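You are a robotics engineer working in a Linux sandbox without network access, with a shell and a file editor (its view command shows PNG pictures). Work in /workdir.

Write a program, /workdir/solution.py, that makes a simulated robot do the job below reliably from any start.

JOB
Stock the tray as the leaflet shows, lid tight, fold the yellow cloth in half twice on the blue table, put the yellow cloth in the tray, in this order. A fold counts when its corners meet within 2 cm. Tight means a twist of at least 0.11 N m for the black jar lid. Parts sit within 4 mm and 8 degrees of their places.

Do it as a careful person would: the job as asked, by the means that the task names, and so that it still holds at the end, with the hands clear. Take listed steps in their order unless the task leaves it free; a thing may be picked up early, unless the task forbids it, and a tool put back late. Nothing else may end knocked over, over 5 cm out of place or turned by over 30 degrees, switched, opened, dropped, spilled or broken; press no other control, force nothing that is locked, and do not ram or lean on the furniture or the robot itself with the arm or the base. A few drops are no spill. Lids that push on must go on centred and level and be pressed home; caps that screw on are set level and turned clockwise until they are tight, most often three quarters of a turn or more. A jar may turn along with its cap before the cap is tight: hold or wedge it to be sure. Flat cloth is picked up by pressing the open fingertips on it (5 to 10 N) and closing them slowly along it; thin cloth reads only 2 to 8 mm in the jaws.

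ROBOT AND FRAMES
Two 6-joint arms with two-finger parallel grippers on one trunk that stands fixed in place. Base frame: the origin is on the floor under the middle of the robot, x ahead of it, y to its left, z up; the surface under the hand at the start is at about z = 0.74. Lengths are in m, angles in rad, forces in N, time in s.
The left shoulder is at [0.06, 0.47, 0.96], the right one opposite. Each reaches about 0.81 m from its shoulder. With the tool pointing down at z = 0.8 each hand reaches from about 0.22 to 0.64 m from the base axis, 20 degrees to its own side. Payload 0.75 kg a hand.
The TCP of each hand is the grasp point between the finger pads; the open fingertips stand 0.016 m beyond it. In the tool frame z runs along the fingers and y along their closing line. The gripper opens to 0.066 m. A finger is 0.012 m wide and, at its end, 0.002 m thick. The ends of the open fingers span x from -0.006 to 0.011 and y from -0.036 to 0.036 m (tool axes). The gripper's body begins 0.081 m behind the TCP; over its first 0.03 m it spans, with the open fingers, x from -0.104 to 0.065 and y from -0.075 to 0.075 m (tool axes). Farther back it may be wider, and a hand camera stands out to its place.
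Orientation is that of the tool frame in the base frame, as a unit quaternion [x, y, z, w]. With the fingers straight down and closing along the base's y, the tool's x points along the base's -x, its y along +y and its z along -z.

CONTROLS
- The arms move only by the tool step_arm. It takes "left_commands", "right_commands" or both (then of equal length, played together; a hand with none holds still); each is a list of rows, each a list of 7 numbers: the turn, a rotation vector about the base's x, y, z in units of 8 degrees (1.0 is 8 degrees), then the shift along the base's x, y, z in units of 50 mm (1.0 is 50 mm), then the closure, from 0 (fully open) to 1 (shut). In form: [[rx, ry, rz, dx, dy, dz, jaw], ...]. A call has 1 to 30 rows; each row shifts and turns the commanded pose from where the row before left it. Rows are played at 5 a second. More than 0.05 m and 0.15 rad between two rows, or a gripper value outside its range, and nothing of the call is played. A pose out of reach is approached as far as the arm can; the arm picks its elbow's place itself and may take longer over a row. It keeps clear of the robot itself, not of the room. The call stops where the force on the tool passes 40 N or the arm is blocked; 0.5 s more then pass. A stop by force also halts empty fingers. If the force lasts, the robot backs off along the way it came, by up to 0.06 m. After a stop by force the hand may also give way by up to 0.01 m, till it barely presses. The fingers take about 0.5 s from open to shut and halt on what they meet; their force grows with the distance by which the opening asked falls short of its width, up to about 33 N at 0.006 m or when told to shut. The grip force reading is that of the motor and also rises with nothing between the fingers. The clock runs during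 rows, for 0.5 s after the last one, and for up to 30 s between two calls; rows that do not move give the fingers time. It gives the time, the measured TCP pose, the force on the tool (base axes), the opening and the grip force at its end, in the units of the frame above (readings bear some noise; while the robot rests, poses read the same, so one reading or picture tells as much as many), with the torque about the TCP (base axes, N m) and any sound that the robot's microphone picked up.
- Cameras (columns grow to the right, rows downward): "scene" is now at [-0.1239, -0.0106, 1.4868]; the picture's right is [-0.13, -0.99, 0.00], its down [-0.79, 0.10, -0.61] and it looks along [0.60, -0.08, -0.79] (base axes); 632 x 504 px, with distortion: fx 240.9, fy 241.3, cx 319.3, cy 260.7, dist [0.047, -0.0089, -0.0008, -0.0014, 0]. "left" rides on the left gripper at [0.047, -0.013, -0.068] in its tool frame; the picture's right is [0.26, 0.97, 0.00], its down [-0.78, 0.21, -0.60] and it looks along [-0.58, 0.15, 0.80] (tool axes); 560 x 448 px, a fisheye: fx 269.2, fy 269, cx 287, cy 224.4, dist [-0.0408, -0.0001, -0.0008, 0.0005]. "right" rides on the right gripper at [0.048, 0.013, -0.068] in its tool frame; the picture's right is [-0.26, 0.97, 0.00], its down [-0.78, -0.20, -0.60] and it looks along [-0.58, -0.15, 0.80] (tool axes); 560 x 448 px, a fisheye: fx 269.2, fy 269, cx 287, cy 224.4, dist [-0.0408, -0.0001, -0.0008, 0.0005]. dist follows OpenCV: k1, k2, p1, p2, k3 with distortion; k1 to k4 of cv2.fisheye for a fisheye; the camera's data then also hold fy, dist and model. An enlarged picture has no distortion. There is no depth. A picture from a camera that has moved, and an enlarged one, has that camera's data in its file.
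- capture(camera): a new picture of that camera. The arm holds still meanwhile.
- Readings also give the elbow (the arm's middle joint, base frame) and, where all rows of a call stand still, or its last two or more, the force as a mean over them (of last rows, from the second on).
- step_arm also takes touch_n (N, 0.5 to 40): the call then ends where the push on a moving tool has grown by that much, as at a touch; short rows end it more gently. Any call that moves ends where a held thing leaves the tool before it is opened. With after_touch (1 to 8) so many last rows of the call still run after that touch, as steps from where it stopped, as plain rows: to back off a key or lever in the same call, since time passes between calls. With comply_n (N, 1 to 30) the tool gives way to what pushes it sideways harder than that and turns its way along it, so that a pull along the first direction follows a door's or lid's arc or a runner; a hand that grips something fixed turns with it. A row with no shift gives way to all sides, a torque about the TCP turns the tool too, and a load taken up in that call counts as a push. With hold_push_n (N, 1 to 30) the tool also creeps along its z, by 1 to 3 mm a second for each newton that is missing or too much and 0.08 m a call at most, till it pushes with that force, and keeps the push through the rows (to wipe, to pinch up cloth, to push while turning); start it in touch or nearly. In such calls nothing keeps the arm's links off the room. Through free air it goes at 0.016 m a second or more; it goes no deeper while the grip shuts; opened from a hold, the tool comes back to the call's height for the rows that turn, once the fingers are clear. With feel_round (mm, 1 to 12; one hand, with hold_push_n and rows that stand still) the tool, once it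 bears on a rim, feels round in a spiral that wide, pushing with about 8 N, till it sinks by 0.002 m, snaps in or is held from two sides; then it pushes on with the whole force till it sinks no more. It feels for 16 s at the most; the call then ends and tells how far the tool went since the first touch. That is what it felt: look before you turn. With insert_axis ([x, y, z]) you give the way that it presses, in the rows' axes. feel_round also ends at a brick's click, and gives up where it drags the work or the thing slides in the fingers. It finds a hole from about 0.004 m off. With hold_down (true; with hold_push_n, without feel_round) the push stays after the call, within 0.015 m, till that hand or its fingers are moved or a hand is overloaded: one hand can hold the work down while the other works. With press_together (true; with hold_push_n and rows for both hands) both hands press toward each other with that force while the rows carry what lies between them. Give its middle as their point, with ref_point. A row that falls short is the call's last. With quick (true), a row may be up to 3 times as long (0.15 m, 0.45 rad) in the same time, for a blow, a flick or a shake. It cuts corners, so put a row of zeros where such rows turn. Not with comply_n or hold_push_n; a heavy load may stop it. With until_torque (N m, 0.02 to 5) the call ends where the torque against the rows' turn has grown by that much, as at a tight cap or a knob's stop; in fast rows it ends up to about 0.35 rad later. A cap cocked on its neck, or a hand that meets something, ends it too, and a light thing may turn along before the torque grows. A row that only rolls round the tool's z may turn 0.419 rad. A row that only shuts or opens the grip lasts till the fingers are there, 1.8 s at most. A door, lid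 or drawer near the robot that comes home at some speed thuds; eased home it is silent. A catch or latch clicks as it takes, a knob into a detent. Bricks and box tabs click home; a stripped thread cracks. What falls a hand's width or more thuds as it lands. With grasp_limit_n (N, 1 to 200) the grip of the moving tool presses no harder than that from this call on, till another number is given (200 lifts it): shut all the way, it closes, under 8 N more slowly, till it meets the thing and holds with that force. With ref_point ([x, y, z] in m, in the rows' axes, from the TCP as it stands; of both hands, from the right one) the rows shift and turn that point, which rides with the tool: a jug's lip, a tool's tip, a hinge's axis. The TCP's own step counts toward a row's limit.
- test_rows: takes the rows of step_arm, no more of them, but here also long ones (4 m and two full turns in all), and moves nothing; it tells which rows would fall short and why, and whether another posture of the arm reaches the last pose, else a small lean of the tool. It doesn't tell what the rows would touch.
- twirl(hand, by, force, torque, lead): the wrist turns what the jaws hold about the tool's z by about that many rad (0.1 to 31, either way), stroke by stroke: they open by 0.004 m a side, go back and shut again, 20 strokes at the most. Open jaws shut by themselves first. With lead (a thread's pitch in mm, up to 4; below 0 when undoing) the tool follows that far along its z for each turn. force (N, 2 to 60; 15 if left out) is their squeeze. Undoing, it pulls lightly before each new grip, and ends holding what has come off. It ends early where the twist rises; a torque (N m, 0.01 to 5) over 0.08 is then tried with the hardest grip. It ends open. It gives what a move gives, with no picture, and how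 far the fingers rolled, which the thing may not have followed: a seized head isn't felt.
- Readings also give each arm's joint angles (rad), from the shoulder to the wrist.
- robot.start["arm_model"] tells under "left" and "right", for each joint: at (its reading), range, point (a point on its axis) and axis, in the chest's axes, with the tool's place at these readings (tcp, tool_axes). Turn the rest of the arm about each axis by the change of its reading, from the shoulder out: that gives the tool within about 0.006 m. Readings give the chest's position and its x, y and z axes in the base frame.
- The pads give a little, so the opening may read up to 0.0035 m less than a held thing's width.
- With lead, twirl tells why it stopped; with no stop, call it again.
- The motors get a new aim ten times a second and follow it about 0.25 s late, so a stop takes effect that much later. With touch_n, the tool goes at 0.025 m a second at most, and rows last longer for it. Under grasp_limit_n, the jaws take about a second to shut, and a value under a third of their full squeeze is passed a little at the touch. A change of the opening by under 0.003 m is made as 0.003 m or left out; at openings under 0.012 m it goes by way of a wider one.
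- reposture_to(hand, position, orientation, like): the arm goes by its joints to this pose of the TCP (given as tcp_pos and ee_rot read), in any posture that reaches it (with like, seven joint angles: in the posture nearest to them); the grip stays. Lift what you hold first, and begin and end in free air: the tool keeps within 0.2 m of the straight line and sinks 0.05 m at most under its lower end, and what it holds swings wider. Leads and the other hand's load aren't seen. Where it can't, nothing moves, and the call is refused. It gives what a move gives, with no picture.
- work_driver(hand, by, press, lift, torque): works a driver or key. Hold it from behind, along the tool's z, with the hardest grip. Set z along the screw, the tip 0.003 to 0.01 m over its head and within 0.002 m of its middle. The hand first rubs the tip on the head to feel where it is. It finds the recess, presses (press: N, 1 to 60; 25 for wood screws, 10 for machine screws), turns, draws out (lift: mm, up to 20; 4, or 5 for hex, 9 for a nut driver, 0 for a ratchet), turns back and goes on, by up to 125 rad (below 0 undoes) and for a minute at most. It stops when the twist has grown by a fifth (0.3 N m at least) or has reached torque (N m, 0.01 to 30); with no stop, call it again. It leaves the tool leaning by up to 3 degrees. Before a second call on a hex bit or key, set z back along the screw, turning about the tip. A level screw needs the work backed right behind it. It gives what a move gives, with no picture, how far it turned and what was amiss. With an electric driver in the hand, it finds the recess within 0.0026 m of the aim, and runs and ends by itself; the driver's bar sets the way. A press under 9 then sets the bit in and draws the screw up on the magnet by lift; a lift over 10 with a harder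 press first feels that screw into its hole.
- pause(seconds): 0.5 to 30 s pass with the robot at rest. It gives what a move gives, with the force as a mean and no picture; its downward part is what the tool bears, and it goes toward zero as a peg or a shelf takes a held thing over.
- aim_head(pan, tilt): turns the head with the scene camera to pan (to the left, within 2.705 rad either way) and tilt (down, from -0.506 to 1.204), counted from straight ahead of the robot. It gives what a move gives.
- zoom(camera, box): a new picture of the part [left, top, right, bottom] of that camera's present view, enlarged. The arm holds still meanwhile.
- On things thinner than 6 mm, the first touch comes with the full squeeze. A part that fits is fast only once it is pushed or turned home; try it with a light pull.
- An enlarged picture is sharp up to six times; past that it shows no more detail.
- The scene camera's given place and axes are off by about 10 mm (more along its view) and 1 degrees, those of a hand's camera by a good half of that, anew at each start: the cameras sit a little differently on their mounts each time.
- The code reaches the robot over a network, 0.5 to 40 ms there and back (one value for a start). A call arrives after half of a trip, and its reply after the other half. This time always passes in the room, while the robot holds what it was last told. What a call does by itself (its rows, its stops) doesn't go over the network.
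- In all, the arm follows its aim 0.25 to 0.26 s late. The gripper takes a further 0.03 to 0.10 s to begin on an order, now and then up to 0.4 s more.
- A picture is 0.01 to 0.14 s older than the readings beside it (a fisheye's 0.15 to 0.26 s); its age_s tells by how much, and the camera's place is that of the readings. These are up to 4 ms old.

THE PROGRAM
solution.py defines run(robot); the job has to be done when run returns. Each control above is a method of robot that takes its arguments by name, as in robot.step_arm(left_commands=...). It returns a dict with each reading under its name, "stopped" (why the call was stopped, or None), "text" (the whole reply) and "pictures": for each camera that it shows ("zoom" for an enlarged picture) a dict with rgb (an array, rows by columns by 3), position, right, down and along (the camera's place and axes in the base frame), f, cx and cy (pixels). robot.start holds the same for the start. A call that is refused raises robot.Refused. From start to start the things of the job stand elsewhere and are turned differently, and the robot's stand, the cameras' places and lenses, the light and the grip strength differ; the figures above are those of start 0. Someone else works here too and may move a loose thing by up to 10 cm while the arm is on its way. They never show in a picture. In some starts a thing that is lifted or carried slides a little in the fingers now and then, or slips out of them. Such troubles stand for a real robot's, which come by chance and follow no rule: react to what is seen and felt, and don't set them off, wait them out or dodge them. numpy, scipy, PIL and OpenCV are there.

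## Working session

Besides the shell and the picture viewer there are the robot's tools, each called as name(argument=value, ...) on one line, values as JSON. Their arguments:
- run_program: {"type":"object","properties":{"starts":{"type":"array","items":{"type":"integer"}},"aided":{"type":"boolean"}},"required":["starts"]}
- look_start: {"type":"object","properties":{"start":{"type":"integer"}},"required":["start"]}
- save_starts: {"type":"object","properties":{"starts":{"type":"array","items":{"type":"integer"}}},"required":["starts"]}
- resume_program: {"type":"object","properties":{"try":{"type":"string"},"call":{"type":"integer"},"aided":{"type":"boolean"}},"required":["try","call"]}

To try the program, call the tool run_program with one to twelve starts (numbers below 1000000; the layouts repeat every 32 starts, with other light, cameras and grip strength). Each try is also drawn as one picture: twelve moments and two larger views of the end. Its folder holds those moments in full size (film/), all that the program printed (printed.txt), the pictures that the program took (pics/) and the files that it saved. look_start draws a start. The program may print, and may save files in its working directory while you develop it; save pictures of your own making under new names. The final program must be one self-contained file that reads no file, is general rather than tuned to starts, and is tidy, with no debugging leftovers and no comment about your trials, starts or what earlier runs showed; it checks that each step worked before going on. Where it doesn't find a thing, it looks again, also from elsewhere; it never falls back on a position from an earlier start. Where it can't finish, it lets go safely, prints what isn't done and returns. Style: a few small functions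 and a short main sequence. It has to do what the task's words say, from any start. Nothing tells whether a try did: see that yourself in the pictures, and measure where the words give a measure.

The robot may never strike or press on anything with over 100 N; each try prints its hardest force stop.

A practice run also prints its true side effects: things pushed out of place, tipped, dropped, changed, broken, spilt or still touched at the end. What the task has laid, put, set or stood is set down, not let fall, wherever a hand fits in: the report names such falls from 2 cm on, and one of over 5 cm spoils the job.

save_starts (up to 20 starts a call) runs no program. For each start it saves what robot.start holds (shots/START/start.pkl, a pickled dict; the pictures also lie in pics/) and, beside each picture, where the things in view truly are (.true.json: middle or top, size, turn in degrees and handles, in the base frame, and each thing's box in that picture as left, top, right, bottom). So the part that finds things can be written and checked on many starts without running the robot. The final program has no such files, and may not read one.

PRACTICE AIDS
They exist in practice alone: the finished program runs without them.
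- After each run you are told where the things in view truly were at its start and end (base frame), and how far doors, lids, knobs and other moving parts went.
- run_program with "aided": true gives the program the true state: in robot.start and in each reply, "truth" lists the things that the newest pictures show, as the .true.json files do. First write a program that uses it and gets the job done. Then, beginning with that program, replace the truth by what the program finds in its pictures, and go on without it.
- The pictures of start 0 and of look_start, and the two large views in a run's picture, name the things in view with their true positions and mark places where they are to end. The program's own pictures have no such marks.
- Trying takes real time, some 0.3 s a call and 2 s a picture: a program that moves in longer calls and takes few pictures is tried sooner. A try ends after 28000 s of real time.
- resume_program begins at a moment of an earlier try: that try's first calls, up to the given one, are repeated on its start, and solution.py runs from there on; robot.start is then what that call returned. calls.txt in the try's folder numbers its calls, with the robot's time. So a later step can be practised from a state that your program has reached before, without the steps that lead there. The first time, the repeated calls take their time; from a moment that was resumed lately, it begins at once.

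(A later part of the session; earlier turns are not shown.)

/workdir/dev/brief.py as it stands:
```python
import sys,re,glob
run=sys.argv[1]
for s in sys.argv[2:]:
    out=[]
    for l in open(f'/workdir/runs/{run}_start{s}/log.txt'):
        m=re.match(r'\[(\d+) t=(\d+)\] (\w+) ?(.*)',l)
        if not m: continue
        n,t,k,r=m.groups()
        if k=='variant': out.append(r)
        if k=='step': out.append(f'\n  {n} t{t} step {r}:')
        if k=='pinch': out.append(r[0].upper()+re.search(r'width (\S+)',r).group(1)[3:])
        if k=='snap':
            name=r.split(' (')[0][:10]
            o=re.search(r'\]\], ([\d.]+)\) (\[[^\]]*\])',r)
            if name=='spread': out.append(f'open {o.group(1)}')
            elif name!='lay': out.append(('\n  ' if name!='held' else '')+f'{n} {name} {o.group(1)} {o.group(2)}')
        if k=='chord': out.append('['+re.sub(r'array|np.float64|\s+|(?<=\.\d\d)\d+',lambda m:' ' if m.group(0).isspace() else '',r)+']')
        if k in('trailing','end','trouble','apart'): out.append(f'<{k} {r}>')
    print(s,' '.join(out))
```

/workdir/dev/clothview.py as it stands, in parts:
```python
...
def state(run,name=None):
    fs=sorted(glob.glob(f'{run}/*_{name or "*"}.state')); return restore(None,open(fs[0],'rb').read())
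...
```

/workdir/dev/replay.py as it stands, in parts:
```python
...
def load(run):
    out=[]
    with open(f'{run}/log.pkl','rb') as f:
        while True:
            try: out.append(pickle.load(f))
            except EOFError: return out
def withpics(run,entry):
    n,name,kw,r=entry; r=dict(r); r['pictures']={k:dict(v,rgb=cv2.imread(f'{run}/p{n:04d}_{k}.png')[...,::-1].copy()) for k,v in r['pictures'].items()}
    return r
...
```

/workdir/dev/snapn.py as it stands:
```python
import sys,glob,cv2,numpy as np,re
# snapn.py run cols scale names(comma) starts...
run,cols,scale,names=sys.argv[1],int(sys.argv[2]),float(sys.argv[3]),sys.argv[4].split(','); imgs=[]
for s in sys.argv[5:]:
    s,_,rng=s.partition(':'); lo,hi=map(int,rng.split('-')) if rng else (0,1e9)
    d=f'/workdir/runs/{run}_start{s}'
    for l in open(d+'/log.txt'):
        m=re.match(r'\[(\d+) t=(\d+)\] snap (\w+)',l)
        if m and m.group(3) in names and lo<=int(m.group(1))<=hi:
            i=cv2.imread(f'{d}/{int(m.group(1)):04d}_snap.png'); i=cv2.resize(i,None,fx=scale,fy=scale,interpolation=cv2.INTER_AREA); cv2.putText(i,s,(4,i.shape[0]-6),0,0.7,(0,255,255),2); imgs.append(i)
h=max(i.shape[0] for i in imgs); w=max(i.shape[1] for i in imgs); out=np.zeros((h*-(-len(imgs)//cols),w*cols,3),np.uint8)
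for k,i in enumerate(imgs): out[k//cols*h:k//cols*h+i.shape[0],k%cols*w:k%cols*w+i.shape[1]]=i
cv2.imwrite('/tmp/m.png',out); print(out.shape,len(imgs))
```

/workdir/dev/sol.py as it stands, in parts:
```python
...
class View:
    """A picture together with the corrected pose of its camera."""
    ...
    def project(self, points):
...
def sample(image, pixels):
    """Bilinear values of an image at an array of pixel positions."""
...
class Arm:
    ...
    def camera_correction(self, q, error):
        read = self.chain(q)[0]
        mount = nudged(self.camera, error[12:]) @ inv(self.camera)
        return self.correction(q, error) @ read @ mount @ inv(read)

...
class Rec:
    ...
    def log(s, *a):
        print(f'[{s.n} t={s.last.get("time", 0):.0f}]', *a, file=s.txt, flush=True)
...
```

```bash
cd /workdir; python3 dev/brief.py 024 0 1 2 3 4 5 6 7 8 9 18 22 | sed -E 's/([0-9]\.[0-9]{3})[0-9]+/\1/g' | cut -c1-250; python3 dev/snapn.py 024 6 0.5 held,fold1,fold2,hang,end 2 4 22 3
```

```text
0 0.028 {'limit': 330, 'inset': 0.02, 'height': 0.07} {1: 0.03, 2: 0.036, 4: 0.046} open 0.29 
  76 t119 step 0.3 end 0.159 0.009 -159: [11 None None] L02 open 0.37 
  94 t145 step 0.4 end 0.146 0.017 -146: [10.9 [([ 0.44, -0.06, 0.74 ])] ((1.51), (1.92))] R082 <apart 0.293 0.293 23> open 0.48 
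  115 t175 step 0.52 end 0.153 0.025 -178: [7.4 [([0.38, 0.08, 0.74 ])] ((2.01), (0.32))] R026 <apart 0.207 0.207 54> open 0.71 
  134 t206 step 0.73 end 0.232 0.006 180: [8.2 [([0.58, 0.12, 0.74 ]), ([0.30, 0.06, 0.74 ])] ((9.24), (2.87))] L02 R086 <apart 0.239 0.239 84> open 0.67 
  166 t253 step 0.72 end 0.308 0.007 -172: L02 R018 <apart 0.248 0.252 -8> <trailing 1 0.316 0.007 -180 0.243> 196 held 0.5 [313, 16, 305, 13, 313, 305] 
  201 fold1 0.5 [313, 12, 310, 5, 314, 309] <end 0.157 0.001 -91 0.49> <trouble the cloth was not found> 205 held 0.5 [313, 12, 310, 5, 314, 309] open 0.5 
  209 t317 step 0.49 end 0.317 0.004 -180: [2.7 [([0.39 , 0.23, 0.74 ]), ([ 0.42, -0.06, 0.74])] ((0.15), (0.0))] L026 R023 <apart 0.259 0.259 1> <trouble practice time is up> 241 held 0.46 [317, 16, 316, 12, 322, 312]
1 0.028 {'limit': 330, 'inset': 0.02, 'height': 0.07} {1: 0.03, 2: 0.036, 4: 0.034} open 0.28 
  77 t110 step 0.28 end 0.159 0.016 -173: [11 None None] L029 open 0.28 
  94 t136 step 0.29 end 0.151 0.029 -176: [8.6 [([0.46, 0.03, 0.74 ])] ((1.96), (1.41))] R043 <apart 0.213 0.213 32> open 0.49 
  115 t167 step 0.51 end 0.179 0.038 140: [10.2 [([0.35, 0.04, 0.74 ])] ((2.46), (0.08))] R046 <apart 0.219 0.219 67> open 0.9 
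  135 t200 step 0.92 end 0.31 0.031 176: [4.2 [([0.57, 0.15, 0.74 ]), ([0.30, 0.15, 0.74 ])] ((3.18), (0.21))] L02 R055 <apart 0.248 0.248 100> open 0.85 
  167 t248 step 0.87 end 0.295 0.005 -170: [5.8 [([0.56, 0.17, 0.74 ]), ([0.29, 0.10, 0.74 ])] ((6.82), (1.48))] L02 R029 <apart 0.258 0.258 83> open 0.85 
  199 t293 step 0.89 end 0.303 0.025 -170: L023 open 0.36 
  219 t326 step 0.38 end 0.159 0.016 -168: [11 None None] L017 <trouble practice time is up> 240 held 0.37 [137, 92, 112, 163, 218, 52]
2 0.028 {'limit': 330, 'inset': 0.032, 'height': 0.05} {1: 0.03, 2: 0.036, 4: 0.046} open 0.28 
  76 t115 step 0.29 end 0.15 0.008 -174: [11 None None] L02 open 0.35 
  93 t141 step 0.38 end 0.31 0.029 140: [11 None None] L02 open 0.35 
  113 t174 step 0.35 end 0.117 0.032 177: [6.2 [([ 0.42, -0.05, 0.74])] (1, 3)] R02 <apart 0.301 0.301 31> open 0.57 
  134 t204 step 0.61 end 0.319 0.032 -140: [6.2 [([ 0.57, -0.07, 0.74 ])] (1.5, (2.18))] R039 <apart 0.280 0.280 -3> open 0.57 
  154 t234 step 0.6 end 0.311 0.038 -140: [5.9 [([0.31, 0.06, 0.74 ])] (2.0, (0.23))] R02 <apart 0.261 0.261 59> open 0.84 
  175 t270 step 0.9 end 0.305 0.004 -174: L023 R051 <apart 0.244 0.248 -6> <trailing 1 0.317 0.007 -178 0.237> 205 held 0.5 [289, 41, 312, 8, 308, 293] 
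  210 fold1 0.5 [290, 27, 314, 11, 311, 293] <end 0.159 0.003 -91 0.488> L023 R043 <apart 0.094 0.098 -98> <trailing 2 0.158 0.002 -180 0.237> 245 held 0.26 [40, 20, 22, 4, 21, 40] 
  250 fold2 0.26 [45, 21, 25, 4, 24, 44] <end 0.162 0.003 -1 0.26> R031 
  266 hang 0.21 [41, 18, 25, 4, 24, 42] 
  268 hang 0.24 [46, 23, 24, 5, 23, 46] 
  271 end 0.26 [46, 22, 25, 5, 25, 45]
3 0.014 {'limit': 330, 'inset': 0.02, 'height': 0.05} {1: 0.03, 2: 0.036, 4: 0.046} open 0.29 
  80 t131 step 0.29 end 0.129 0.026 177: [11 None None] L018 open 0.39 
  98 t157 step 0.4 end 0.174 0.035 -143: [11 None None] L018 open 0.36 
  118 t189 step 0.36 end 0.073 0.03 163: [9.5 [([0.29, 0.05, 0.74 ])] (1, (0.57))] R021 <apart 0.315 0.315 51> open 0.52 
  138 t222 step 0.54 end 0.211 0.049 146: [6.1 [([0.33, 0.03, 0.74 ])] (1.5, (0.35))] R021 <apart 0.293 0.293 49> open 0.83 
  159 t254 step 0.84 end 0.312 0.007 169: L023 R023 <apart 0.281 0.285 11> <trailing 1 0.316 0.004 -180 0.243> 190 held 0.49 [311, 20, 315, 22, 316, 312] 
  195 fold1 0.49 [314, 13, 316, 12, 317, 313] <end 0.156 0.003 -91 0.488> L R046 <trouble the cloth could not be picked up> 225 held 0.47 [316, 12, 318, 12, 318, 316]
4 0.014 {'limit': 330, 'inset': 0.02, 'height': 0.05} {1: 0.03, 2: 0.036, 4: 0.034} open 0.31 
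  77 t117 step 0.31 end 0.201 0.032 174: [11 None None] L02 open 0.44 
  95 t143 step 0.48 end 0.305 0.023 169: [4.8 [([ 0.36, -0.01, 0.74])] ((1.23), 3)] R023 <apart 0.306 0.306 32> open 0.56 
  117 t174 step 0.61 end 0.314 0.014 -147: L02 R016 <apart 0.290 0.292 -33> <trailing 1 0.315 0.011 178 0.245> 147 held 0.5 [304, 28, 294, 27, 315, 284] 
  152 fold1 0.5 [306, 23, 297, 21, 317, 287] <end 0.158 0.002 -91 0.492> L025 R023 <apart 0.089 0.093 -94> <trailing 2 0.176 0.021 -176 0.246> 182 held 0.28 [49, 59, 17, 10, 11, 45] 
  187 fold2 0.28 [51, 58, 12, 6, 10, 49] <end 0.169 0.005 -4 0.278> R04 
  203 hang 0.21 [54, 60, 13, 6, 9, 55] 
  205 hang 0.24 [51, 57, 15, 4, 14, 53] 
  208 end 0.25 [51, 56, 15, 4, 13, 53]
5 0.028 {'limit': 330, 'inset': 0.032, 'height': 0.05} {1: 0.03, 2: 0.036, 4: 0.034} open 0.26 
  77 t122 step 0.26 end 0.149 0.036 -160: [11 None None] L027 open 0.33 
  95 t149 step 0.33 end 0.136 0.007 -142: [11 None None] L027 open 0.3 
  115 t180 step 0.31 end 0.301 0.025 142: [11 None None] L047 open 0.37 
  135 t210 step 0.38 end 0.13 0.031 -140: [11 None None] L02 open 0.25 
  155 t241 step 0.26 end 0.106 0.012 -140: [10.2 [([0.47, 0.07, 0.74 ])] ((0.19), (6.88))] R023 <apart 0.259 0.259 23> open 0.58 
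  175 t271 step 0.6 end 0.276 0.035 -140: [11 None None] L086 <trouble the cloth could not be carried> 194 held 0.2 [38, 102, 88, 98, 119, 112] open 0.2 
  198 t302 step 0.2 end 0.132 0.015 145: [11 None None] L027 open 0.28 
  215 t326 step 0.28 end 0.097 0.012 -150: [11 None None] L031 <trouble practice time is up> 236 held 0.22 [181, 85, 234, 59, 266, 153]
6 0.014 {'limit': 330, 'inset': 0.032, 'height': 0.07} {1: 0.03, 2: 0.036, 4: 0.046} open 0.31 
  79 t118 step 0.29 end 0.118 0.019 -173: [11 None None] L02 open 0.28 
  97 t146 step 0.29 end 0.252 0.047 163: [7.6 [([ 0.41, -0.03, 0.74 ])] ((1.44), (2.68))] R027 <apart 0.316 0.316 33> open 0.49 
  118 t177 step 0.53 end 0.261 0.03 -141: [7.3 [([0.33 , 0.11, 0.74 ])] ((1.94), (0.21))] R023 <apart 0.248 0.248 50> open 0.94 
  138 t210 step 0.96 end 0.316 0.006 178: L019 R019 <apart 0.285 0.289 0> <trailing 1 0.316 0.013 178 0.246> 169 held 0.49 [29, 300, 13, 308, 309, 301] 
  174 fold1 0.49 [17, 296, 6, 311, 309, 298] <end 0.16 0.004 -96 0.494> L R023 <trouble the cloth could not be picked up> 204 held 0.49 [17, 302, 3, 316, 315, 303] open 0.5 
  208 t301 step 0.5 end 0.318 0.012 175: [7.7 [([0.42, 0.24, 0.74 ]), ([ 0.41, -0.06 , 0.74 ])] ((1.13), (2.15))] L087 R081 <apart 0.270 0.270 7> <trouble practice time is up> 239 held 0.5 [29, 299, 36, 316, 324, 293]
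7 0.028 {'limit': 330, 'inset': 0.02, 'height': 0.07} {1: 0.03, 2: 0.036, 4: 0.046} open 0.26 
  79 t120 step 0.27 end 0.152 0.018 -180: [11 None None] L029 open 0.28 
  97 t146 step 0.29 end 0.237 0.045 140: [9.1 [([0.48, 0.05, 0.74 ])] ((1.50), (1.09))] R025 <apart 0.194 0.194 32> open 0.51 
  119 t179 step 0.51 end 0.261 0.03 -140: [7.8 [([0.34, 0.00 , 0.74 ])] ((2.00), (0.28))] R021 <apart 0.225 0.225 74> open 0.78 
  140 t214 step 0.8 end 0.306 0.011 -172: L022 R021 <apart 0.248 0.252 -7> <trailing 1 0.314 0.006 178 0.237> 171 held 0.5 [22, 297, 15, 308, 311, 295] 
  176 fold1 0.5 [16, 301, 12, 310, 312, 299] <end 0.16 0.002 -94 0.493> <trouble the cloth was not found> 180 held 0.5 [16, 301, 12, 310, 312, 299] open 0.5 
  184 t280 step 0.5 end 0.317 0.006 176: [3.9 [([0.41, 0.22, 0.74 ]), ([ 0.42, -0.06, 0.74 ])] ((0.92), (0.02))] L081 R083 <apart 0.261 0.261 4> open 0.46 
  215 t319 step 0.48 end 0.318 0.023 -180: [11 None None] L048 <trouble practice time is up> 236 held 0.39 [10, 252, 40, 216, 253, 215]
8 0.028 {'limit': 330, 'inset': 0.02, 'height': 0.05} {1: 0.03, 2: 0.036, 4: 0.046} open 0.3 
  76 t102 step 0.3 end 0.148 0.021 -170: [11 None None] L022 open 0.46 
  94 t128 step 0.5 end 0.263 0.016 174: [11 None None] L018 open 0.32 
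  114 t160 step 0.32 end 0.233 0.044 140: [9.9 [([0.46, 0.05, 0.74 ])] (1, (3.12))] R059 <apart 0.244 0.244 40> open 0.83 
  133 t190 step 0.83 end 0.301 0.01 -164: L029 R029 <apart 0.242 0.246 -16> <trailing 1 0.313 0.007 -180 0.237> 164 held 0.49 [17, 285, 22, 310, 291, 304] 
  169 fold1 0.5 [10, 291, 18, 311, 295, 307] <end 0.157 0.003 -93 0.49> <trouble the cloth could not be picked up> 170 held 0.5 [10, 291, 18, 311, 295, 307] open 0.5 
  174 t243 step 0.49 end 0.313 0.005 180: [3.3 [([0.44, 0.22, 0.74 ]), ([ 0.47, -0.06, 0.74])] ((0.27), (0.0))] L07 R041 <apart 0.264 0.264 2> open 0.47 
  205 t284 step 0.48 end 0.319 0.011 -178: [7.7 [([0.53, 0.23, 0.74 ]), ([ 0.51, -0.05, 0.74 ])] ((1.90), (0.76))] L029 R04 <apart 0.245 0.245 -2> open 0.31 
  237 t325 step 0.31 end 0.314 0.023 166: [11 None None] L085 <trouble practice time is up> 257 held 0.34 [109, 239, 135, 232, 346, 139]
9 0.014 {'limit': 330, 'inset': 0.02, 'height': 0.05} {1: 0.03, 2: 0.036, 4: 0.046} open 0.32 
  78 t116 step 0.32 end 0.145 0.011 -180: [11 None None] L02 open 0.47 
  96 t141 step 0.5 end 0.148 0.039 -179: [4.0 [([ 0.38, -0.04, 0.74])] ((1.43), 3)] R022 <apart 0.320 0.320 36> open 0.65 
  116 t170 step 0.69 end 0.313 0.009 -142: L027 R02 <apart 0.287 0.291 -39> <trailing 1 0.317 0.011 179 0.238> 147 held 0.5 [14, 312, 19, 308, 315, 305] 
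  152 fold1 0.51 [7, 312, 14, 309, 315, 306] <end 0.161 0.002 -91 0.495> L R04 <trouble the cloth could not be picked up> 180 held 0.48 [6, 315, 13, 311, 317, 310] open 0.49 
  184 t259 step 0.48 end 0.317 0.014 -179: [6.2 [([0.42, 0.25, 0.74]), ([ 0.42, -0.04, 0.74 ])] ((0.08), (2.33))] L027 R07 <apart 0.232 0.232 1> open 0.47 
  214 t296 step 0.49 end 0.321 0.018 178: [5.2 [([ 0.55, -0.10, 0.74 ])] ((0.58), (1.14))] R08 <apart 0.238 0.238 -1> open 0.47 
  235 t325 step 0.48 end 0.321 0.023 178: [9.9 [([0.47, 0.17, 0.74 ]), ([ 0.43, -0.12, 0.74 ])] ((1.59), (2.35))] L025 R027 <apart 0.273 0.273 -2> <trouble practice time is up> 267 held 0.34 [6, 286, 19, 296, 286, 296]
18 0.028 {'limit': 330, 'inset': 0.02, 'height': 0.05} {1: 0.03, 2: 0.036, 4: 0.034} open 0.29 
  78 t118 step 0.28 end 0.15 0.036 163: [11 None None] L018 open 0.43 
  96 t143 step 0.46 end 0.303 0.037 156: [11 None None] L026 open 0.33 
  116 t174 step 0.35 end 0.177 0.024 -142: [11 None None] L029 open 0.29 
  136 t205 step 0.3 end 0.135 0.029 -178: [11 None None] L022 open 0.29 
  156 t237 step 0.28 end 0.079 0.025 -168: [11 None None] L055 open 0.26 
  177 t270 step 0.28 end 0.166 0.007 150: [11 None None] L022 open 0.3 
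  197 t300 step 0.33 end 0.279 0.025 144: [11 None None] L033 <trouble practice time is up> 218 held 0.2 [200, 147, 139, 167, 105, 49]
22 0.028 {'limit': 330, 'inset': 0.032, 'height': 0.05} {1: 0.03, 2: 0.036, 4: 0.034} open 0.3 
  76 t108 step 0.31 end 0.129 0.027 160: [11 None None] L028 open 0.35 
  93 t134 step 0.38 end 0.172 0.006 -143: [9.1 [([ 0.49, -0.02, 0.74 ])] ((1.26), (3.70))] R022 <apart 0.275 0.275 30> open 0.44 
  114 t164 step 0.47 end 0.261 0.043 140: [9.2 [([0.41, 0.08, 0.74 ])] ((1.76), (0.22))] R022 <apart 0.219 0.219 49> open 0.89 
  135 t195 step 0.89 end 0.313 0.01 178: L022 R022 <apart 0.253 0.257 3> <trailing 1 0.315 0.017 179 0.24> 165 held 0.5 [23, 307, 11, 308, 311, 305] 
  170 fold1 0.5 [20, 310, 12, 309, 312, 307] <end 0.157 0.004 -92 0.494> L034 R04 <apart 0.111 0.115 -89> <trailing 2 0.159 0.01 176 0.241> 206 held 0.26 [19, 40, 38, 38, 23, 37] 
  211 fold2 0.26 [19, 30, 39, 40, 20, 26] <end 0.164 0.005 -4 0.262> R077 
  227 hang 0.23 [18, 31, 39, 40, 21, 31] 
  229 hang 0.27 [17, 35, 41, 39, 24, 30] 
  232 end 0.27 [17, 36, 41, 39, 24, 30]
(1008, 1896, 3) 24
```

View /tmp/m.png

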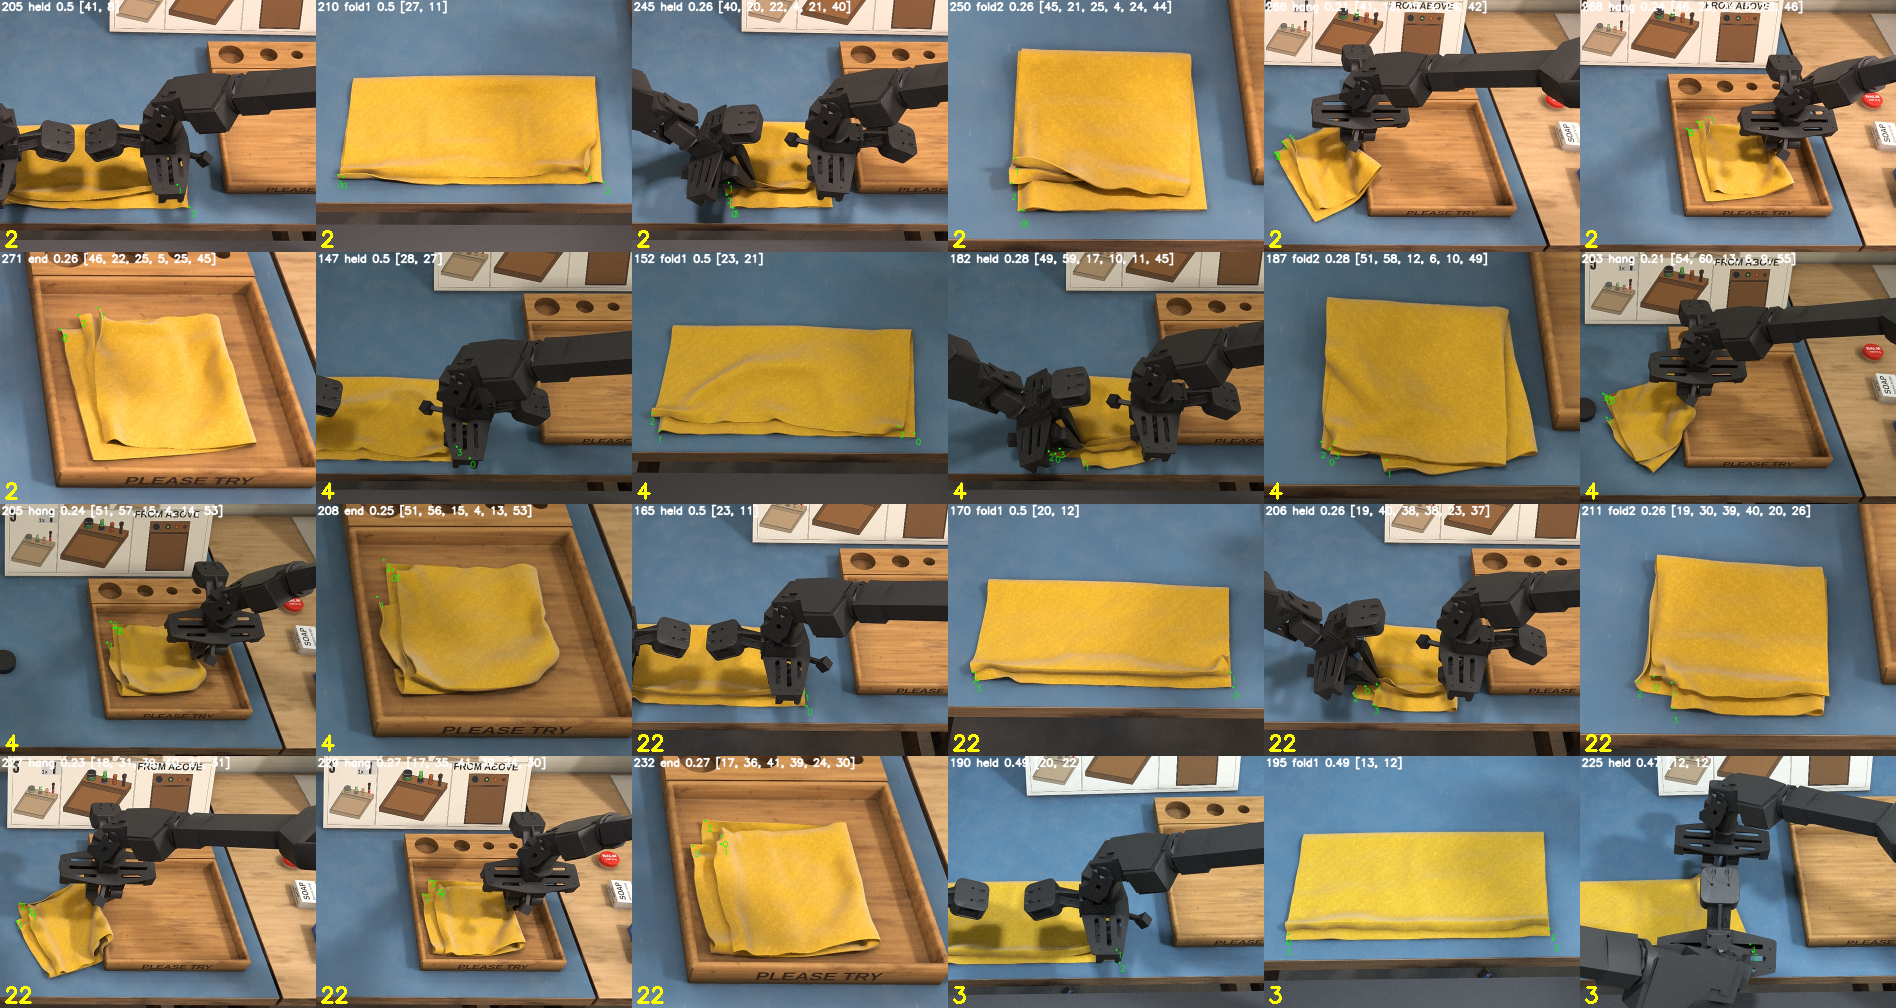

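```bash
cd /workdir && for s in 0 7 3 6 9 2 4 22 8; do echo "== $s"; awk '/snap fold1/{f=1} f&&/(costs|spot|sweep|trouble|trailing)/{print} /trailing 2|trouble/{if(f)exit}' runs/024_start$s/log.txt | sed -E 's/np.float64//g' | cut -c1-170; done; sed -n 1,40p dev/prepinch.py
```

```text
== 0
[201 t=302] costs (40, -1) [[(5.2), (1.7)], [(5.6), (1.4)], [(5.8), (1.0)]]
[204 t=310] trouble the cloth was not found
== 7
[176 t=266] costs (40, -1) [[(4.9), (1.8)], [(5.3), (1.4)], [(5.5), (1.0)]]
[179 t=273] trouble the cloth was not found
== 3
[195 t=305] costs (40, -1) [[(4.7), (2.0)], [(5.2), (1.4)], [(5.4), (1.0)]]
[198 t=312] spot left [ 0.2932 -0.0691  0.744 ] [0. 0. 0.] 6.0
[205 t=321] spot right [ 0.4207 -0.0713  0.744 ] [ 1. -1.  0.] 0.6
[212 t=328] sweep left 0.0 lag 1.4 off [-36.9 -11.8  55.7] [ -0.8 -15.1   9.5]
[212 t=328] sweep right 0.0065 lag -2.3 off [ 0.1 -1.5  0.2] [ -8.2 -10.8   9.9]
[219 t=339] sweep left 0.0 lag 5.4 off [-27.4  14.6  55.3] [ -0.1 -13.9   9.1]
[219 t=339] sweep right 0.0047 lag -2.8 off [3.4 9.2 1.8] [ -7.8 -12.7  10.5]
[224 t=342] trouble the cloth could not be picked up
== 6
[174 t=260] costs (40, -1) [[(4.6), (1.9)], [(5.1), (1.5)], [(5.3), (1.1)]]
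[177 t=266] spot left [ 0.2792 -0.0586  0.744 ] [0. 0. 0.] 6.0
[184 t=274] spot right [ 0.3976 -0.0703  0.744 ] [-1. -1.  0.] 0.6
[191 t=281] sweep left 0.0221 lag 22.2 off [-34.8  -4.1  53.7] [-0.6  9.1  1.3]
[191 t=281] sweep right 0.0299 lag 26.0 off [ 0.3 -1.8 -0.5] [-0.4 -0.8  4.1]
[198 t=289] sweep left 0.0347 lag 26.1 off [-27.7  -4.3  54.4] [-1.4  7.7  1.5]
[198 t=289] sweep right 0.0343 lag 29.4 off [2.5 4.6 0.2] [0.  0.1 2.9]
[203 t=292] trouble the cloth could not be picked up
== 9
[152 t=219] costs (40, -1) [[(4.7), (2.2)], [(5.2), (1.6)], [(5.4), (1.0)]]
[155 t=226] spot left [ 0.2896 -0.061   0.744 ] [13. -2.  0.] 0.5
[162 t=234] spot right [ 0.422  -0.0637  0.744 ] [-2. -2.  0.] 0.5
[169 t=241] sweep left 0.0 lag 5.6 off [-40.4  -4.1  53.4] [  0.2 -14.3   9.7]
[169 t=241] sweep right 0.0047 lag -4.3 off [-0.5 -0.9 -0.5] [-5.6 -9.5  9.6]
[174 t=247] sweep left 0.0348 lag 21.4 off [-41.1  20.8  54.1] [  2.7 -13.9   2.3]
[179 t=250] trouble the cloth could not be picked up
== 2
[210 t=322] costs (40, -1) [[(5.5), (1.7)], [(6.0), (1.4)], [(6.1), (1.0)]]
[213 t=329] spot left [ 0.2984 -0.1022  0.744 ] [20. -2.  0.] 0.9
[221 t=338] spot right [ 0.4159 -0.1041  0.744 ] [ 0. -1.  0.] 0.2
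[228 t=346] sweep left 0.0023 lag 5.1 off [ 0.2 -1.   4.2] [-0.1 -3.  11.7]
[228 t=346] sweep right 0.0062 lag -5.3 off [ 0.1 -1.5 -0.6] [ -8.1 -10.   10. ]
[233 t=353] sweep right 0.0043 lag -3.5 off [2.1 5.9 1.1] [-6.6 -8.8 11.5]
[243 t=365] trailing 2 0.158 0.002 -180 0.237
== 4
[152 t=226] costs (40, -1) [[(4.8), (2.1)], [(5.3), (1.5)], [(5.5), (1.0)]]
[155 t=233] spot left [ 0.2773 -0.0499  0.744 ] [29. -3.  0.] 4.7
[164 t=244] spot right [ 0.4058 -0.0532  0.744 ] [-3. -1.  0.] 0.8
[170 t=251] sweep left 0.0026 lag 9.2 off [ 0.3 -1.4 -0.3] [  1.  -10.6  11.1]
[170 t=251] sweep right 0.0023 lag -6.6 off [-0.6 -0.5 -0.4] [ -9.5 -11.1  10.2]
[180 t=263] trailing 2 0.176 0.021 -176 0.246
== 22
[170 t=244] costs (40, -1) [[(5.1), (2.6)], [(5.5), (2.0)], [(5.7), (1.3)]]
[173 t=251] spot left [ 0.3505 -0.0791  0.744 ] [-3. -1.  0.] 0.6
[180 t=259] spot right [ 0.4668 -0.0832  0.744 ] [0. 0. 0.] 0.5
[187 t=267] sweep left 0.0077 lag 7.7 off [-0.2  0.6  0.3] [  1.8 -10.9  11.4]
[187 t=267] sweep right 0.0087 lag -3.4 off [ 2.  -1.2 -0.8] [-13.  -14.1  10.7]
[194 t=278] sweep left 0.004 lag 8.3 off [2.1 9.6 0.5] [ 0.7 -9.7 12.1]
[194 t=278] sweep right 0.0043 lag -6.0 off [ 0.3  5.6 -0.2] [-11.5 -13.1   9.9]
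[204 t=290] trailing 2 0.159 0.01 176 0.241
== 8
[169 t=238] costs (36, -10) [[(5.6), (inf)], [(5.7), (inf)], [(5.8), (inf)]]
[169 t=238] trouble the cloth could not be picked up
import sys,re; sys.path.insert(0,'/workdir/dev')
from clothview import *
run=sys.argv[1]; imgs=[]
for a in sys.argv[2:]:
    s,n=a.split(':'); n=int(n); d=f'runs/{run}_start{s}'; log=load(d); b=state(d,'clear')
    side=log[n][2]['camera']; arm=getattr(b,side)
    k=n
    while 'hold_push_n' not in log[k][2]: k-=1
    c=k
    while log[c][1]!='capture': c-=1
    arm.reply=log[c-1][3]; v=View(withpics(d,log[c])['pictures'][side],arm.camera_correction(arm.q,arm.error),arm.pose,arm.width)
    arm.reply=log[k-1][3]; p0=arm.pose; w0=arm.width; arm.reply=log[k][3]; p1=arm.pose; w1=arm.width
    img,px=top(v,p0[:3,3],0.05,3.2)
    for sgn in(1,-1): cv2.line(img,px(apply(p0,(-0.006,sgn*w0/2,0.016))),px(apply(p0,(0.011,sgn*w0/2,0.016))),(255,0,0),2)
    cv2.line(img,px(apply(p1,(-0.006,0,0.016))),px(apply(p1,(0.011,0,0.016))),(255,255,255),1)
    for q in cloth_at(log,k-1): cv2.circle(img,px(q),3,(0,255,0),-1)
    for q in cloth_at(log,n): cv2.circle(img,px(q),3,(255,0,255),1)
    cv2.putText(img,f'{a} {side[0]} {log[n-1][3][side+"_grip_width"]}',(3,14),0,0.5,(255,255,255),1,cv2.LINE_AA)
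    after=cv2.imread(f'{d}/p{n:04d}_{side}.png')[160:360,180:380,::-1]
    imgs+=[img,cv2.resize(after,img.shape[1::-1],interpolation=cv2.INTER_CUBIC)]
save('/tmp/m.png',*imgs,cols=6)
```

```bash
cd /workdir && sed -n '/\[195 t=305\] costs/,/\[212/p' runs/024_start3/log.txt | cut -c1-200; sed -n '/\[210 t=322\] costs/,/\[221/p' runs/024_start2/log.txt | cut -c1-200; python3 - <<'EOF'
import cv2,numpy as np
L=[cv2.imread(f'/workdir/runs/024_start{s}/p{n:04d}_left.png') for s,n in ((0,204),(3,198),(9,155),(2,213),(4,155),(22,173))]
cv2.imwrite('/tmp/m.png',np.vstack([np.hstack(L[:3]),np.hstack(L[3:])]))
EOF
```

```text
[195 t=305] costs (40, -1) [[np.float64(4.7), np.float64(2.0)], [np.float64(5.2), np.float64(1.4)], [np.float64(5.4), np.float64(1.0)]]
[196 t=312] move left [ 0.2321 -0.0604  0.8284] [-2.4 -3.2  2.4 -0.9  0.6  0. ] [ 0.7 -3.   3.3] 0.0439 
[198 t=312] spot left [ 0.2932 -0.0691  0.744 ] [0. 0. 0.] 6.0
[199 t=313] move left [ 0.29   -0.0564  0.7896] [-38.6  -9.4  25.5  -0.2   0.1  -1.9] [-5.3 14.7 10.5] 0.0439 
[200 t=314] move left [ 0.29   -0.0564  0.8001] [-37.9 -10.5  14.6  -0.2  -0.   -2.1] [-5.6 15.4 11.4] 0.0439 
[201 t=315] move left [ 0.29   -0.0564  0.7997] [-37.8 -10.7  15.   -0.2  -0.   -2.1] [-6.6 14.7 11.5] 0.0439 
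[202 t=316] move left [ 0.29   -0.0564  0.7997] [-37.7 -10.8  15.   -0.2  -0.   -2.1] [-6.1 14.9 11.2] 0.0439 
[203 t=320] move right [ 0.4234 -0.0651  0.8473] [2.7 2.4 7.2 0.4 0.  0.3] [1.4 0.4 3.2] 0.0441 
[205 t=321] spot right [ 0.4207 -0.0713  0.744 ] [ 1. -1.  0.] 0.6
[206 t=322] move right [ 0.4229 -0.0595  0.7875] [ 1.  -0.2 -0.2  0.4 -0.1 -0. ] [1.3 0.9 2.9] 0.0441 
[207 t=322] move right [ 0.4229 -0.0595  0.7749] [ 1.3  0.1 -0.1 -0.1 -0.  -0.1] [-3.4 -3.9  3.6] 0.0441 
[208 t=323] move right [ 0.4229 -0.0595  0.7687] [-1.1 -0.4  1.   0.  -0.2  0.1] [0.7 2.  3.2] 0.0441 
[209 t=324] move right [ 0.4229 -0.0595  0.7656] [-1.3  0.4 -1.2 -0.2  0.2 -0. ] [-7.6 -6.6  2.9] 0.0441 
[210 t=324] move right [ 0.4229 -0.0595  0.7625] [ 0.5 -0.9 -0.1  0.  -0.2 -0. ] [-3.5 -3.9  2.6] 0.0441 
[212 t=328] sweep left 0.0 lag 1.4 off [-36.9 -11.8  55.7] [ -0.8 -15.1   9.5]
[210 t=322] costs (40, -1) [[np.float64(5.5), np.float64(1.7)], [np.float64(6.0), np.float64(1.4)], [np.float64(6.1), np.float64(1.0)]]
[211 t=328] move left [ 0.2373 -0.0935  0.8284] [ 0.5 -1.8  2.2 -0.3  0.7  0. ] [-2.8 16.9  1.1] 0.0441 
[213 t=329] spot left [ 0.2984 -0.1022  0.744 ] [20. -2.  0.] 0.9
[214 t=330] move left [ 0.3152 -0.0914  0.7896] [ 4.   1.8 -1.2  0.1 -0.1  0.8] [-3.4 16.4  3.4] 0.0441 
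[215 t=331] move left [ 0.3152 -0.0914  0.7765] [-2.9 -1.7  1.9 -0.3 -0.1 -0.1] [ 0.8 -3.6  3.6] 0.0441 
[216 t=332] move left [ 0.3152 -0.0914  0.7715] [-2.1 -0.5  0.7 -0.  -0.  -0.3] [-2.1  7.6  4. ] 0.0441 
[217 t=332] move left [ 0.3152 -0.0914  0.7682] [ 1.2 -0.7 -1.2 -0.  -0.   0.1] [-4.7 19.3  3.3] 0.0441 
[218 t=333] move left [ 0.3152 -0.0914  0.7646] [ 0.5  1.6 -0.5  0.3  0.1  0.3] [  5.2 -20.6  -6.2] 0.0441 
[219 t=338] move right [ 0.4186 -0.0978  0.8473] [ 2.3 -1.5  2.8  0.3  0.6 -0. ] [0.9 0.9 2.6] 0.0437 
[221 t=338] spot right [ 0.4159 -0.1041  0.744 ] [ 0. -1.  0.] 0.2
```

View /tmp/m.png

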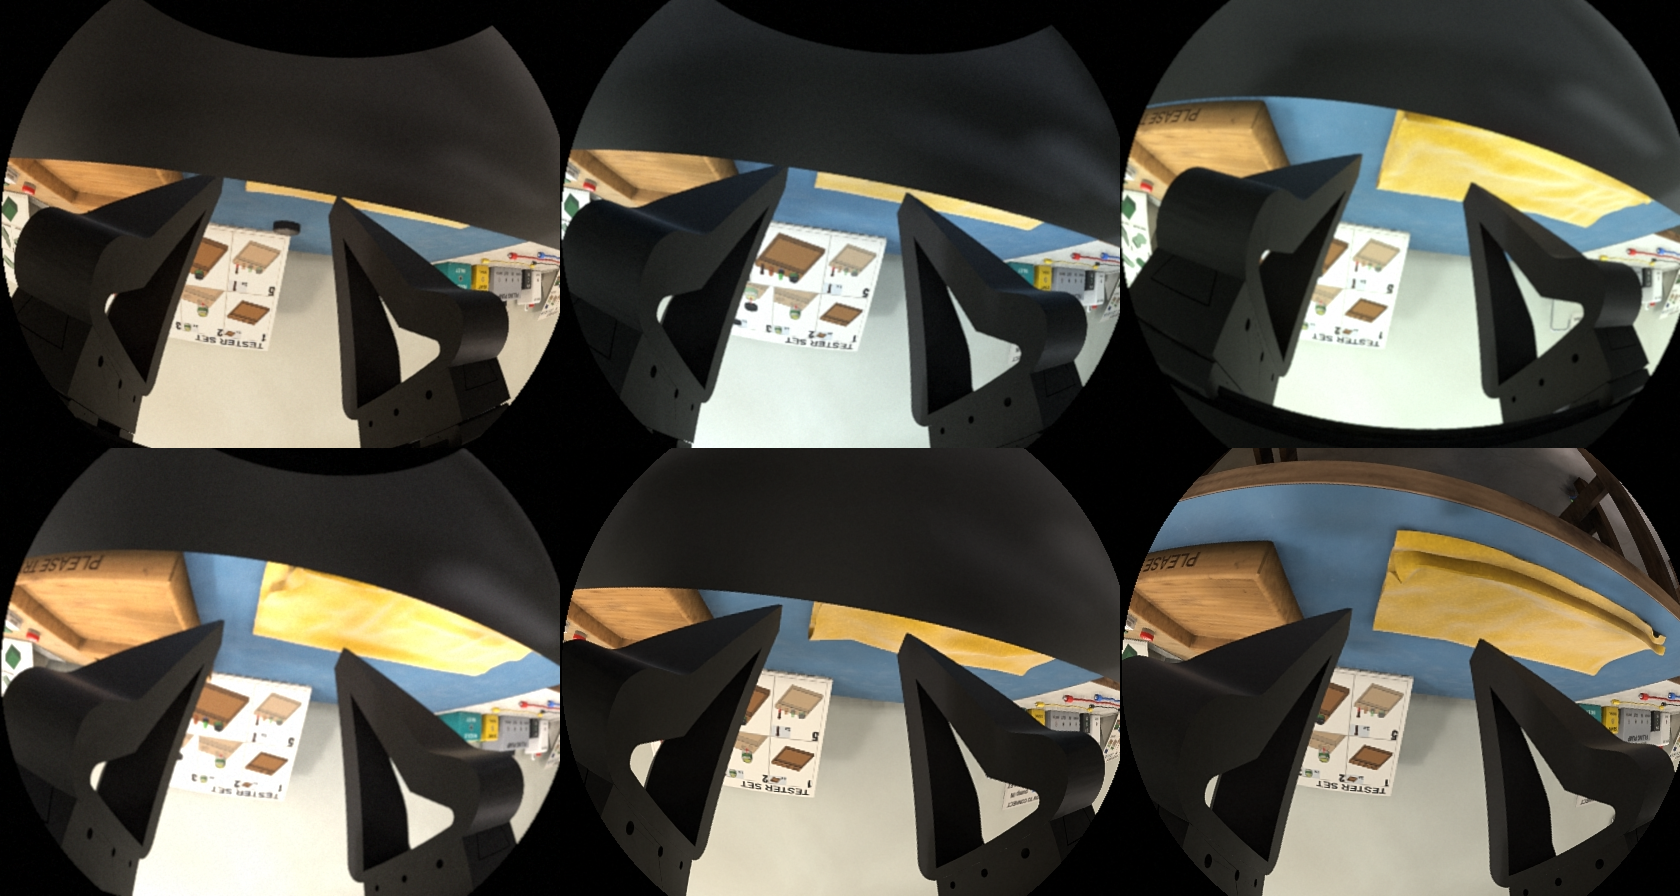

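```bash
cd /workdir && ls runs/024_start3/film | head -20; python3 - <<'EOF'
import cv2,glob,numpy as np
f=sorted(glob.glob('/workdir/runs/024_start3/film/*'))
a=cv2.imread('/workdir/runs/024_start3/film.png'); print(a.shape); cv2.imwrite('/tmp/m.png',cv2.resize(a,None,fx=1600/a.shape[1],fy=1600/a.shape[1],interpolation=cv2.INTER_AREA))
EOF
```

```text
00_0s.png
01_11s.png
02_35s.png
03_57s.png
04_82s.png
05_102s.png
06_129s.png
07_154s.png
08_197s.png
09_236s.png
10_296s.png
11_342s.png
(1000, 1280, 3)
```

View /tmp/m.png

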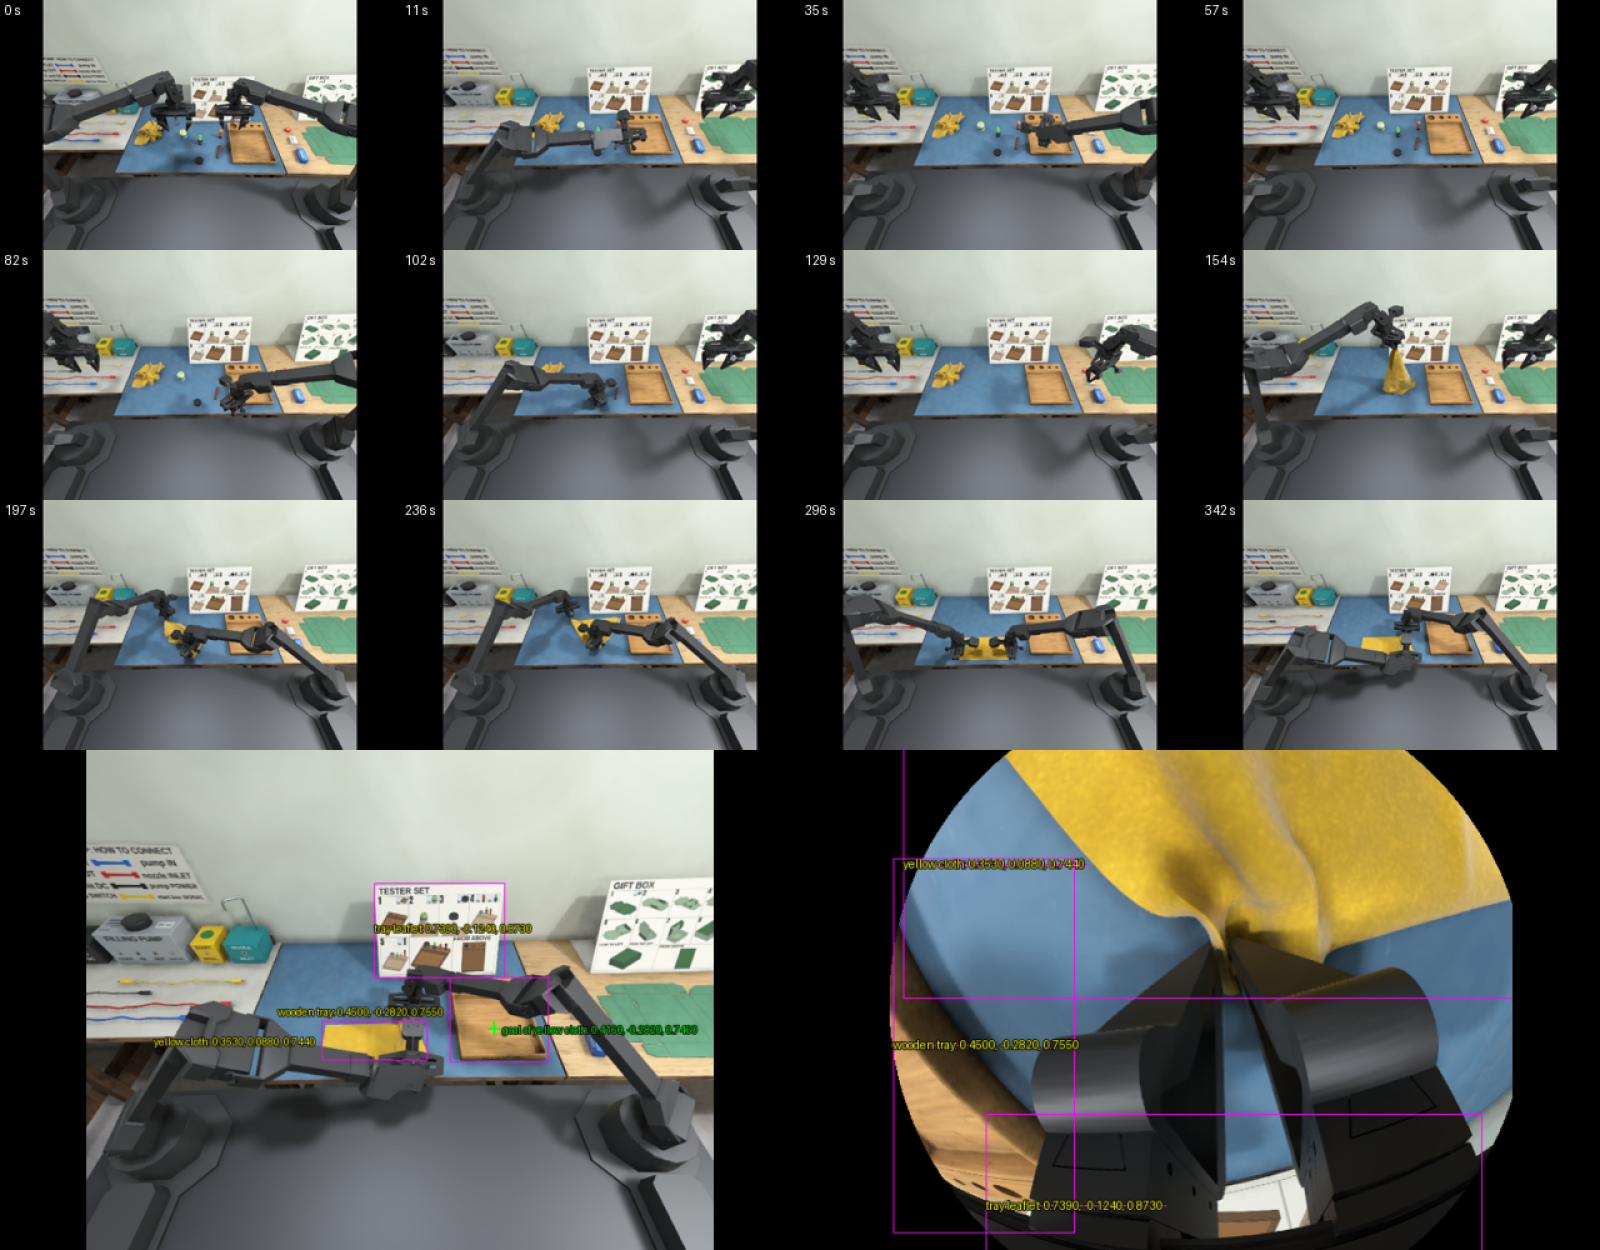

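```bash
cd /workdir && cat > dev/deck.py <<'EOF'
import sys,re; sys.path.insert(0,'/workdir/dev')
from clothview import *
rays=[]
for s,n in ((0,204),(3,198),(9,155),(2,213),(4,155)):
    d=f'runs/024_start{s}'; log=load(d); b=state(d,'clear'); arm=b.left; arm.reply=log[n-1][3]
    v=View(withpics(d,log[n])['pictures']['left'],arm.camera_correction(arm.q,arm.error))
    ang=np.radians(np.arange(10,100,0.2)); pts=v.eye+0.1*np.stack([np.sin(ang),0*ang,-np.cos(ang)],1)
    c=sample(v.smooth,v.project(pts)).sum(-1); k=np.argmax(c>200); print(s,v.eye,np.degrees(ang[k]))
    rays.append((v.eye,ang[k]))
A=np.array([[np.cos(a),np.sin(a)] for e,a in rays]); B=np.array([np.cos(a)*e[0]+np.sin(a)*e[2] for e,a in rays])
print(np.linalg.lstsq(A,B,rcond=None)[:2])
for s in (3,22,18,5):
    d=f'runs/024_start{s}'; log=load(d); b=state(d,'clear')
    n=[k for k in log if log[k][1]=='capture' and log[k][2]['camera']=='scene'][-1] if isinstance(log,dict) else [e[0] for e in log if e[1]=='capture' and e[2]['camera']=='scene'][-1]
    v=View(withpics(d,log[n])['pictures']['scene'],b.correction)
    xs=np.arange(0.1,0.3,0.004); print(s,[(round(x,3),int(c)) for x,c in zip(xs,sample(v.rgb,v.project(np.stack([xs,0*xs,0*xs+0.833],1))).sum(-1))][6:24])
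EOF
python3 dev/deck.py
```

```text
0 [ 0.1357 -0.0868  0.8503] 67.59999999999981
3 [ 0.1439 -0.0749  0.8508] 65.5999999999998
9 [ 0.1395 -0.0705  0.8637] 50.59999999999985
2 [ 0.1518 -0.1048  0.8504] 52.59999999999985
4 [ 0.1349 -0.0535  0.8537] 61.39999999999982
(array([0.1716, 0.836 ]), array([0.]))
3 [(np.float64(0.124), 319), (np.float64(0.128), 304), (np.float64(0.132), 307), (np.float64(0.136), 304), (np.float64(0.14), 311), (np.float64(0.144), 305), (np.float64(0.148), 306), (np.float64(0.152), 309), (np.float64(0.156), 300), (np.float64(0.16), 299), (np.float64(0.164), 297), (np.float64(0.168), 285), (np.float64(0.172), 282), (np.float64(0.176), 308), (np.float64(0.18), 292), (np.float64(0.184), 222), (np.float64(0.188), 204), (np.float64(0.192), 193)]
22 [(np.float64(0.124), 270), (np.float64(0.128), 267), (np.float64(0.132), 270), (np.float64(0.136), 268), (np.float64(0.14), 266), (np.float64(0.144), 261), (np.float64(0.148), 261), (np.float64(0.152), 265), (np.float64(0.156), 266), (np.float64(0.16), 258), (np.float64(0.164), 257), (np.float64(0.168), 255), (np.float64(0.172), 258), (np.float64(0.176), 261), (np.float64(0.18), 156), (np.float64(0.184), 147), (np.float64(0.188), 155), (np.float64(0.192), 159)]
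18 [(np.float64(0.124), 233), (np.float64(0.128), 231), (np.float64(0.132), 236), (np.float64(0.136), 234), (np.float64(0.14), 234), (np.float64(0.144), 228), (np.float64(0.148), 224), (np.float64(0.152), 227), (np.float64(0.156), 222), (np.float64(0.16), 226), (np.float64(0.164), 220), (np.float64(0.168), 221), (np.float64(0.172), 214), (np.float64(0.176), 221), (np.float64(0.18), 177), (np.float64(0.184), 153), (np.float64(0.188), 160), (np.float64(0.192), 155)]
5 [(np.float64(0.124), 191), (np.float64(0.128), 191), (np.float64(0.132), 189), (np.float64(0.136), 190), (np.float64(0.14), 188), (np.float64(0.144), 183), (np.float64(0.148), 184), (np.float64(0.152), 183), (np.float64(0.156), 181), (np.float64(0.16), 180), (np.float64(0.164), 179), (np.float64(0.168), 179), (np.float64(0.172), 177), (np.float64(0.176), 173), (np.float64(0.18), 139), (np.float64(0.184), 129), (np.float64(0.188), 129), (np.float64(0.192), 139)]
```

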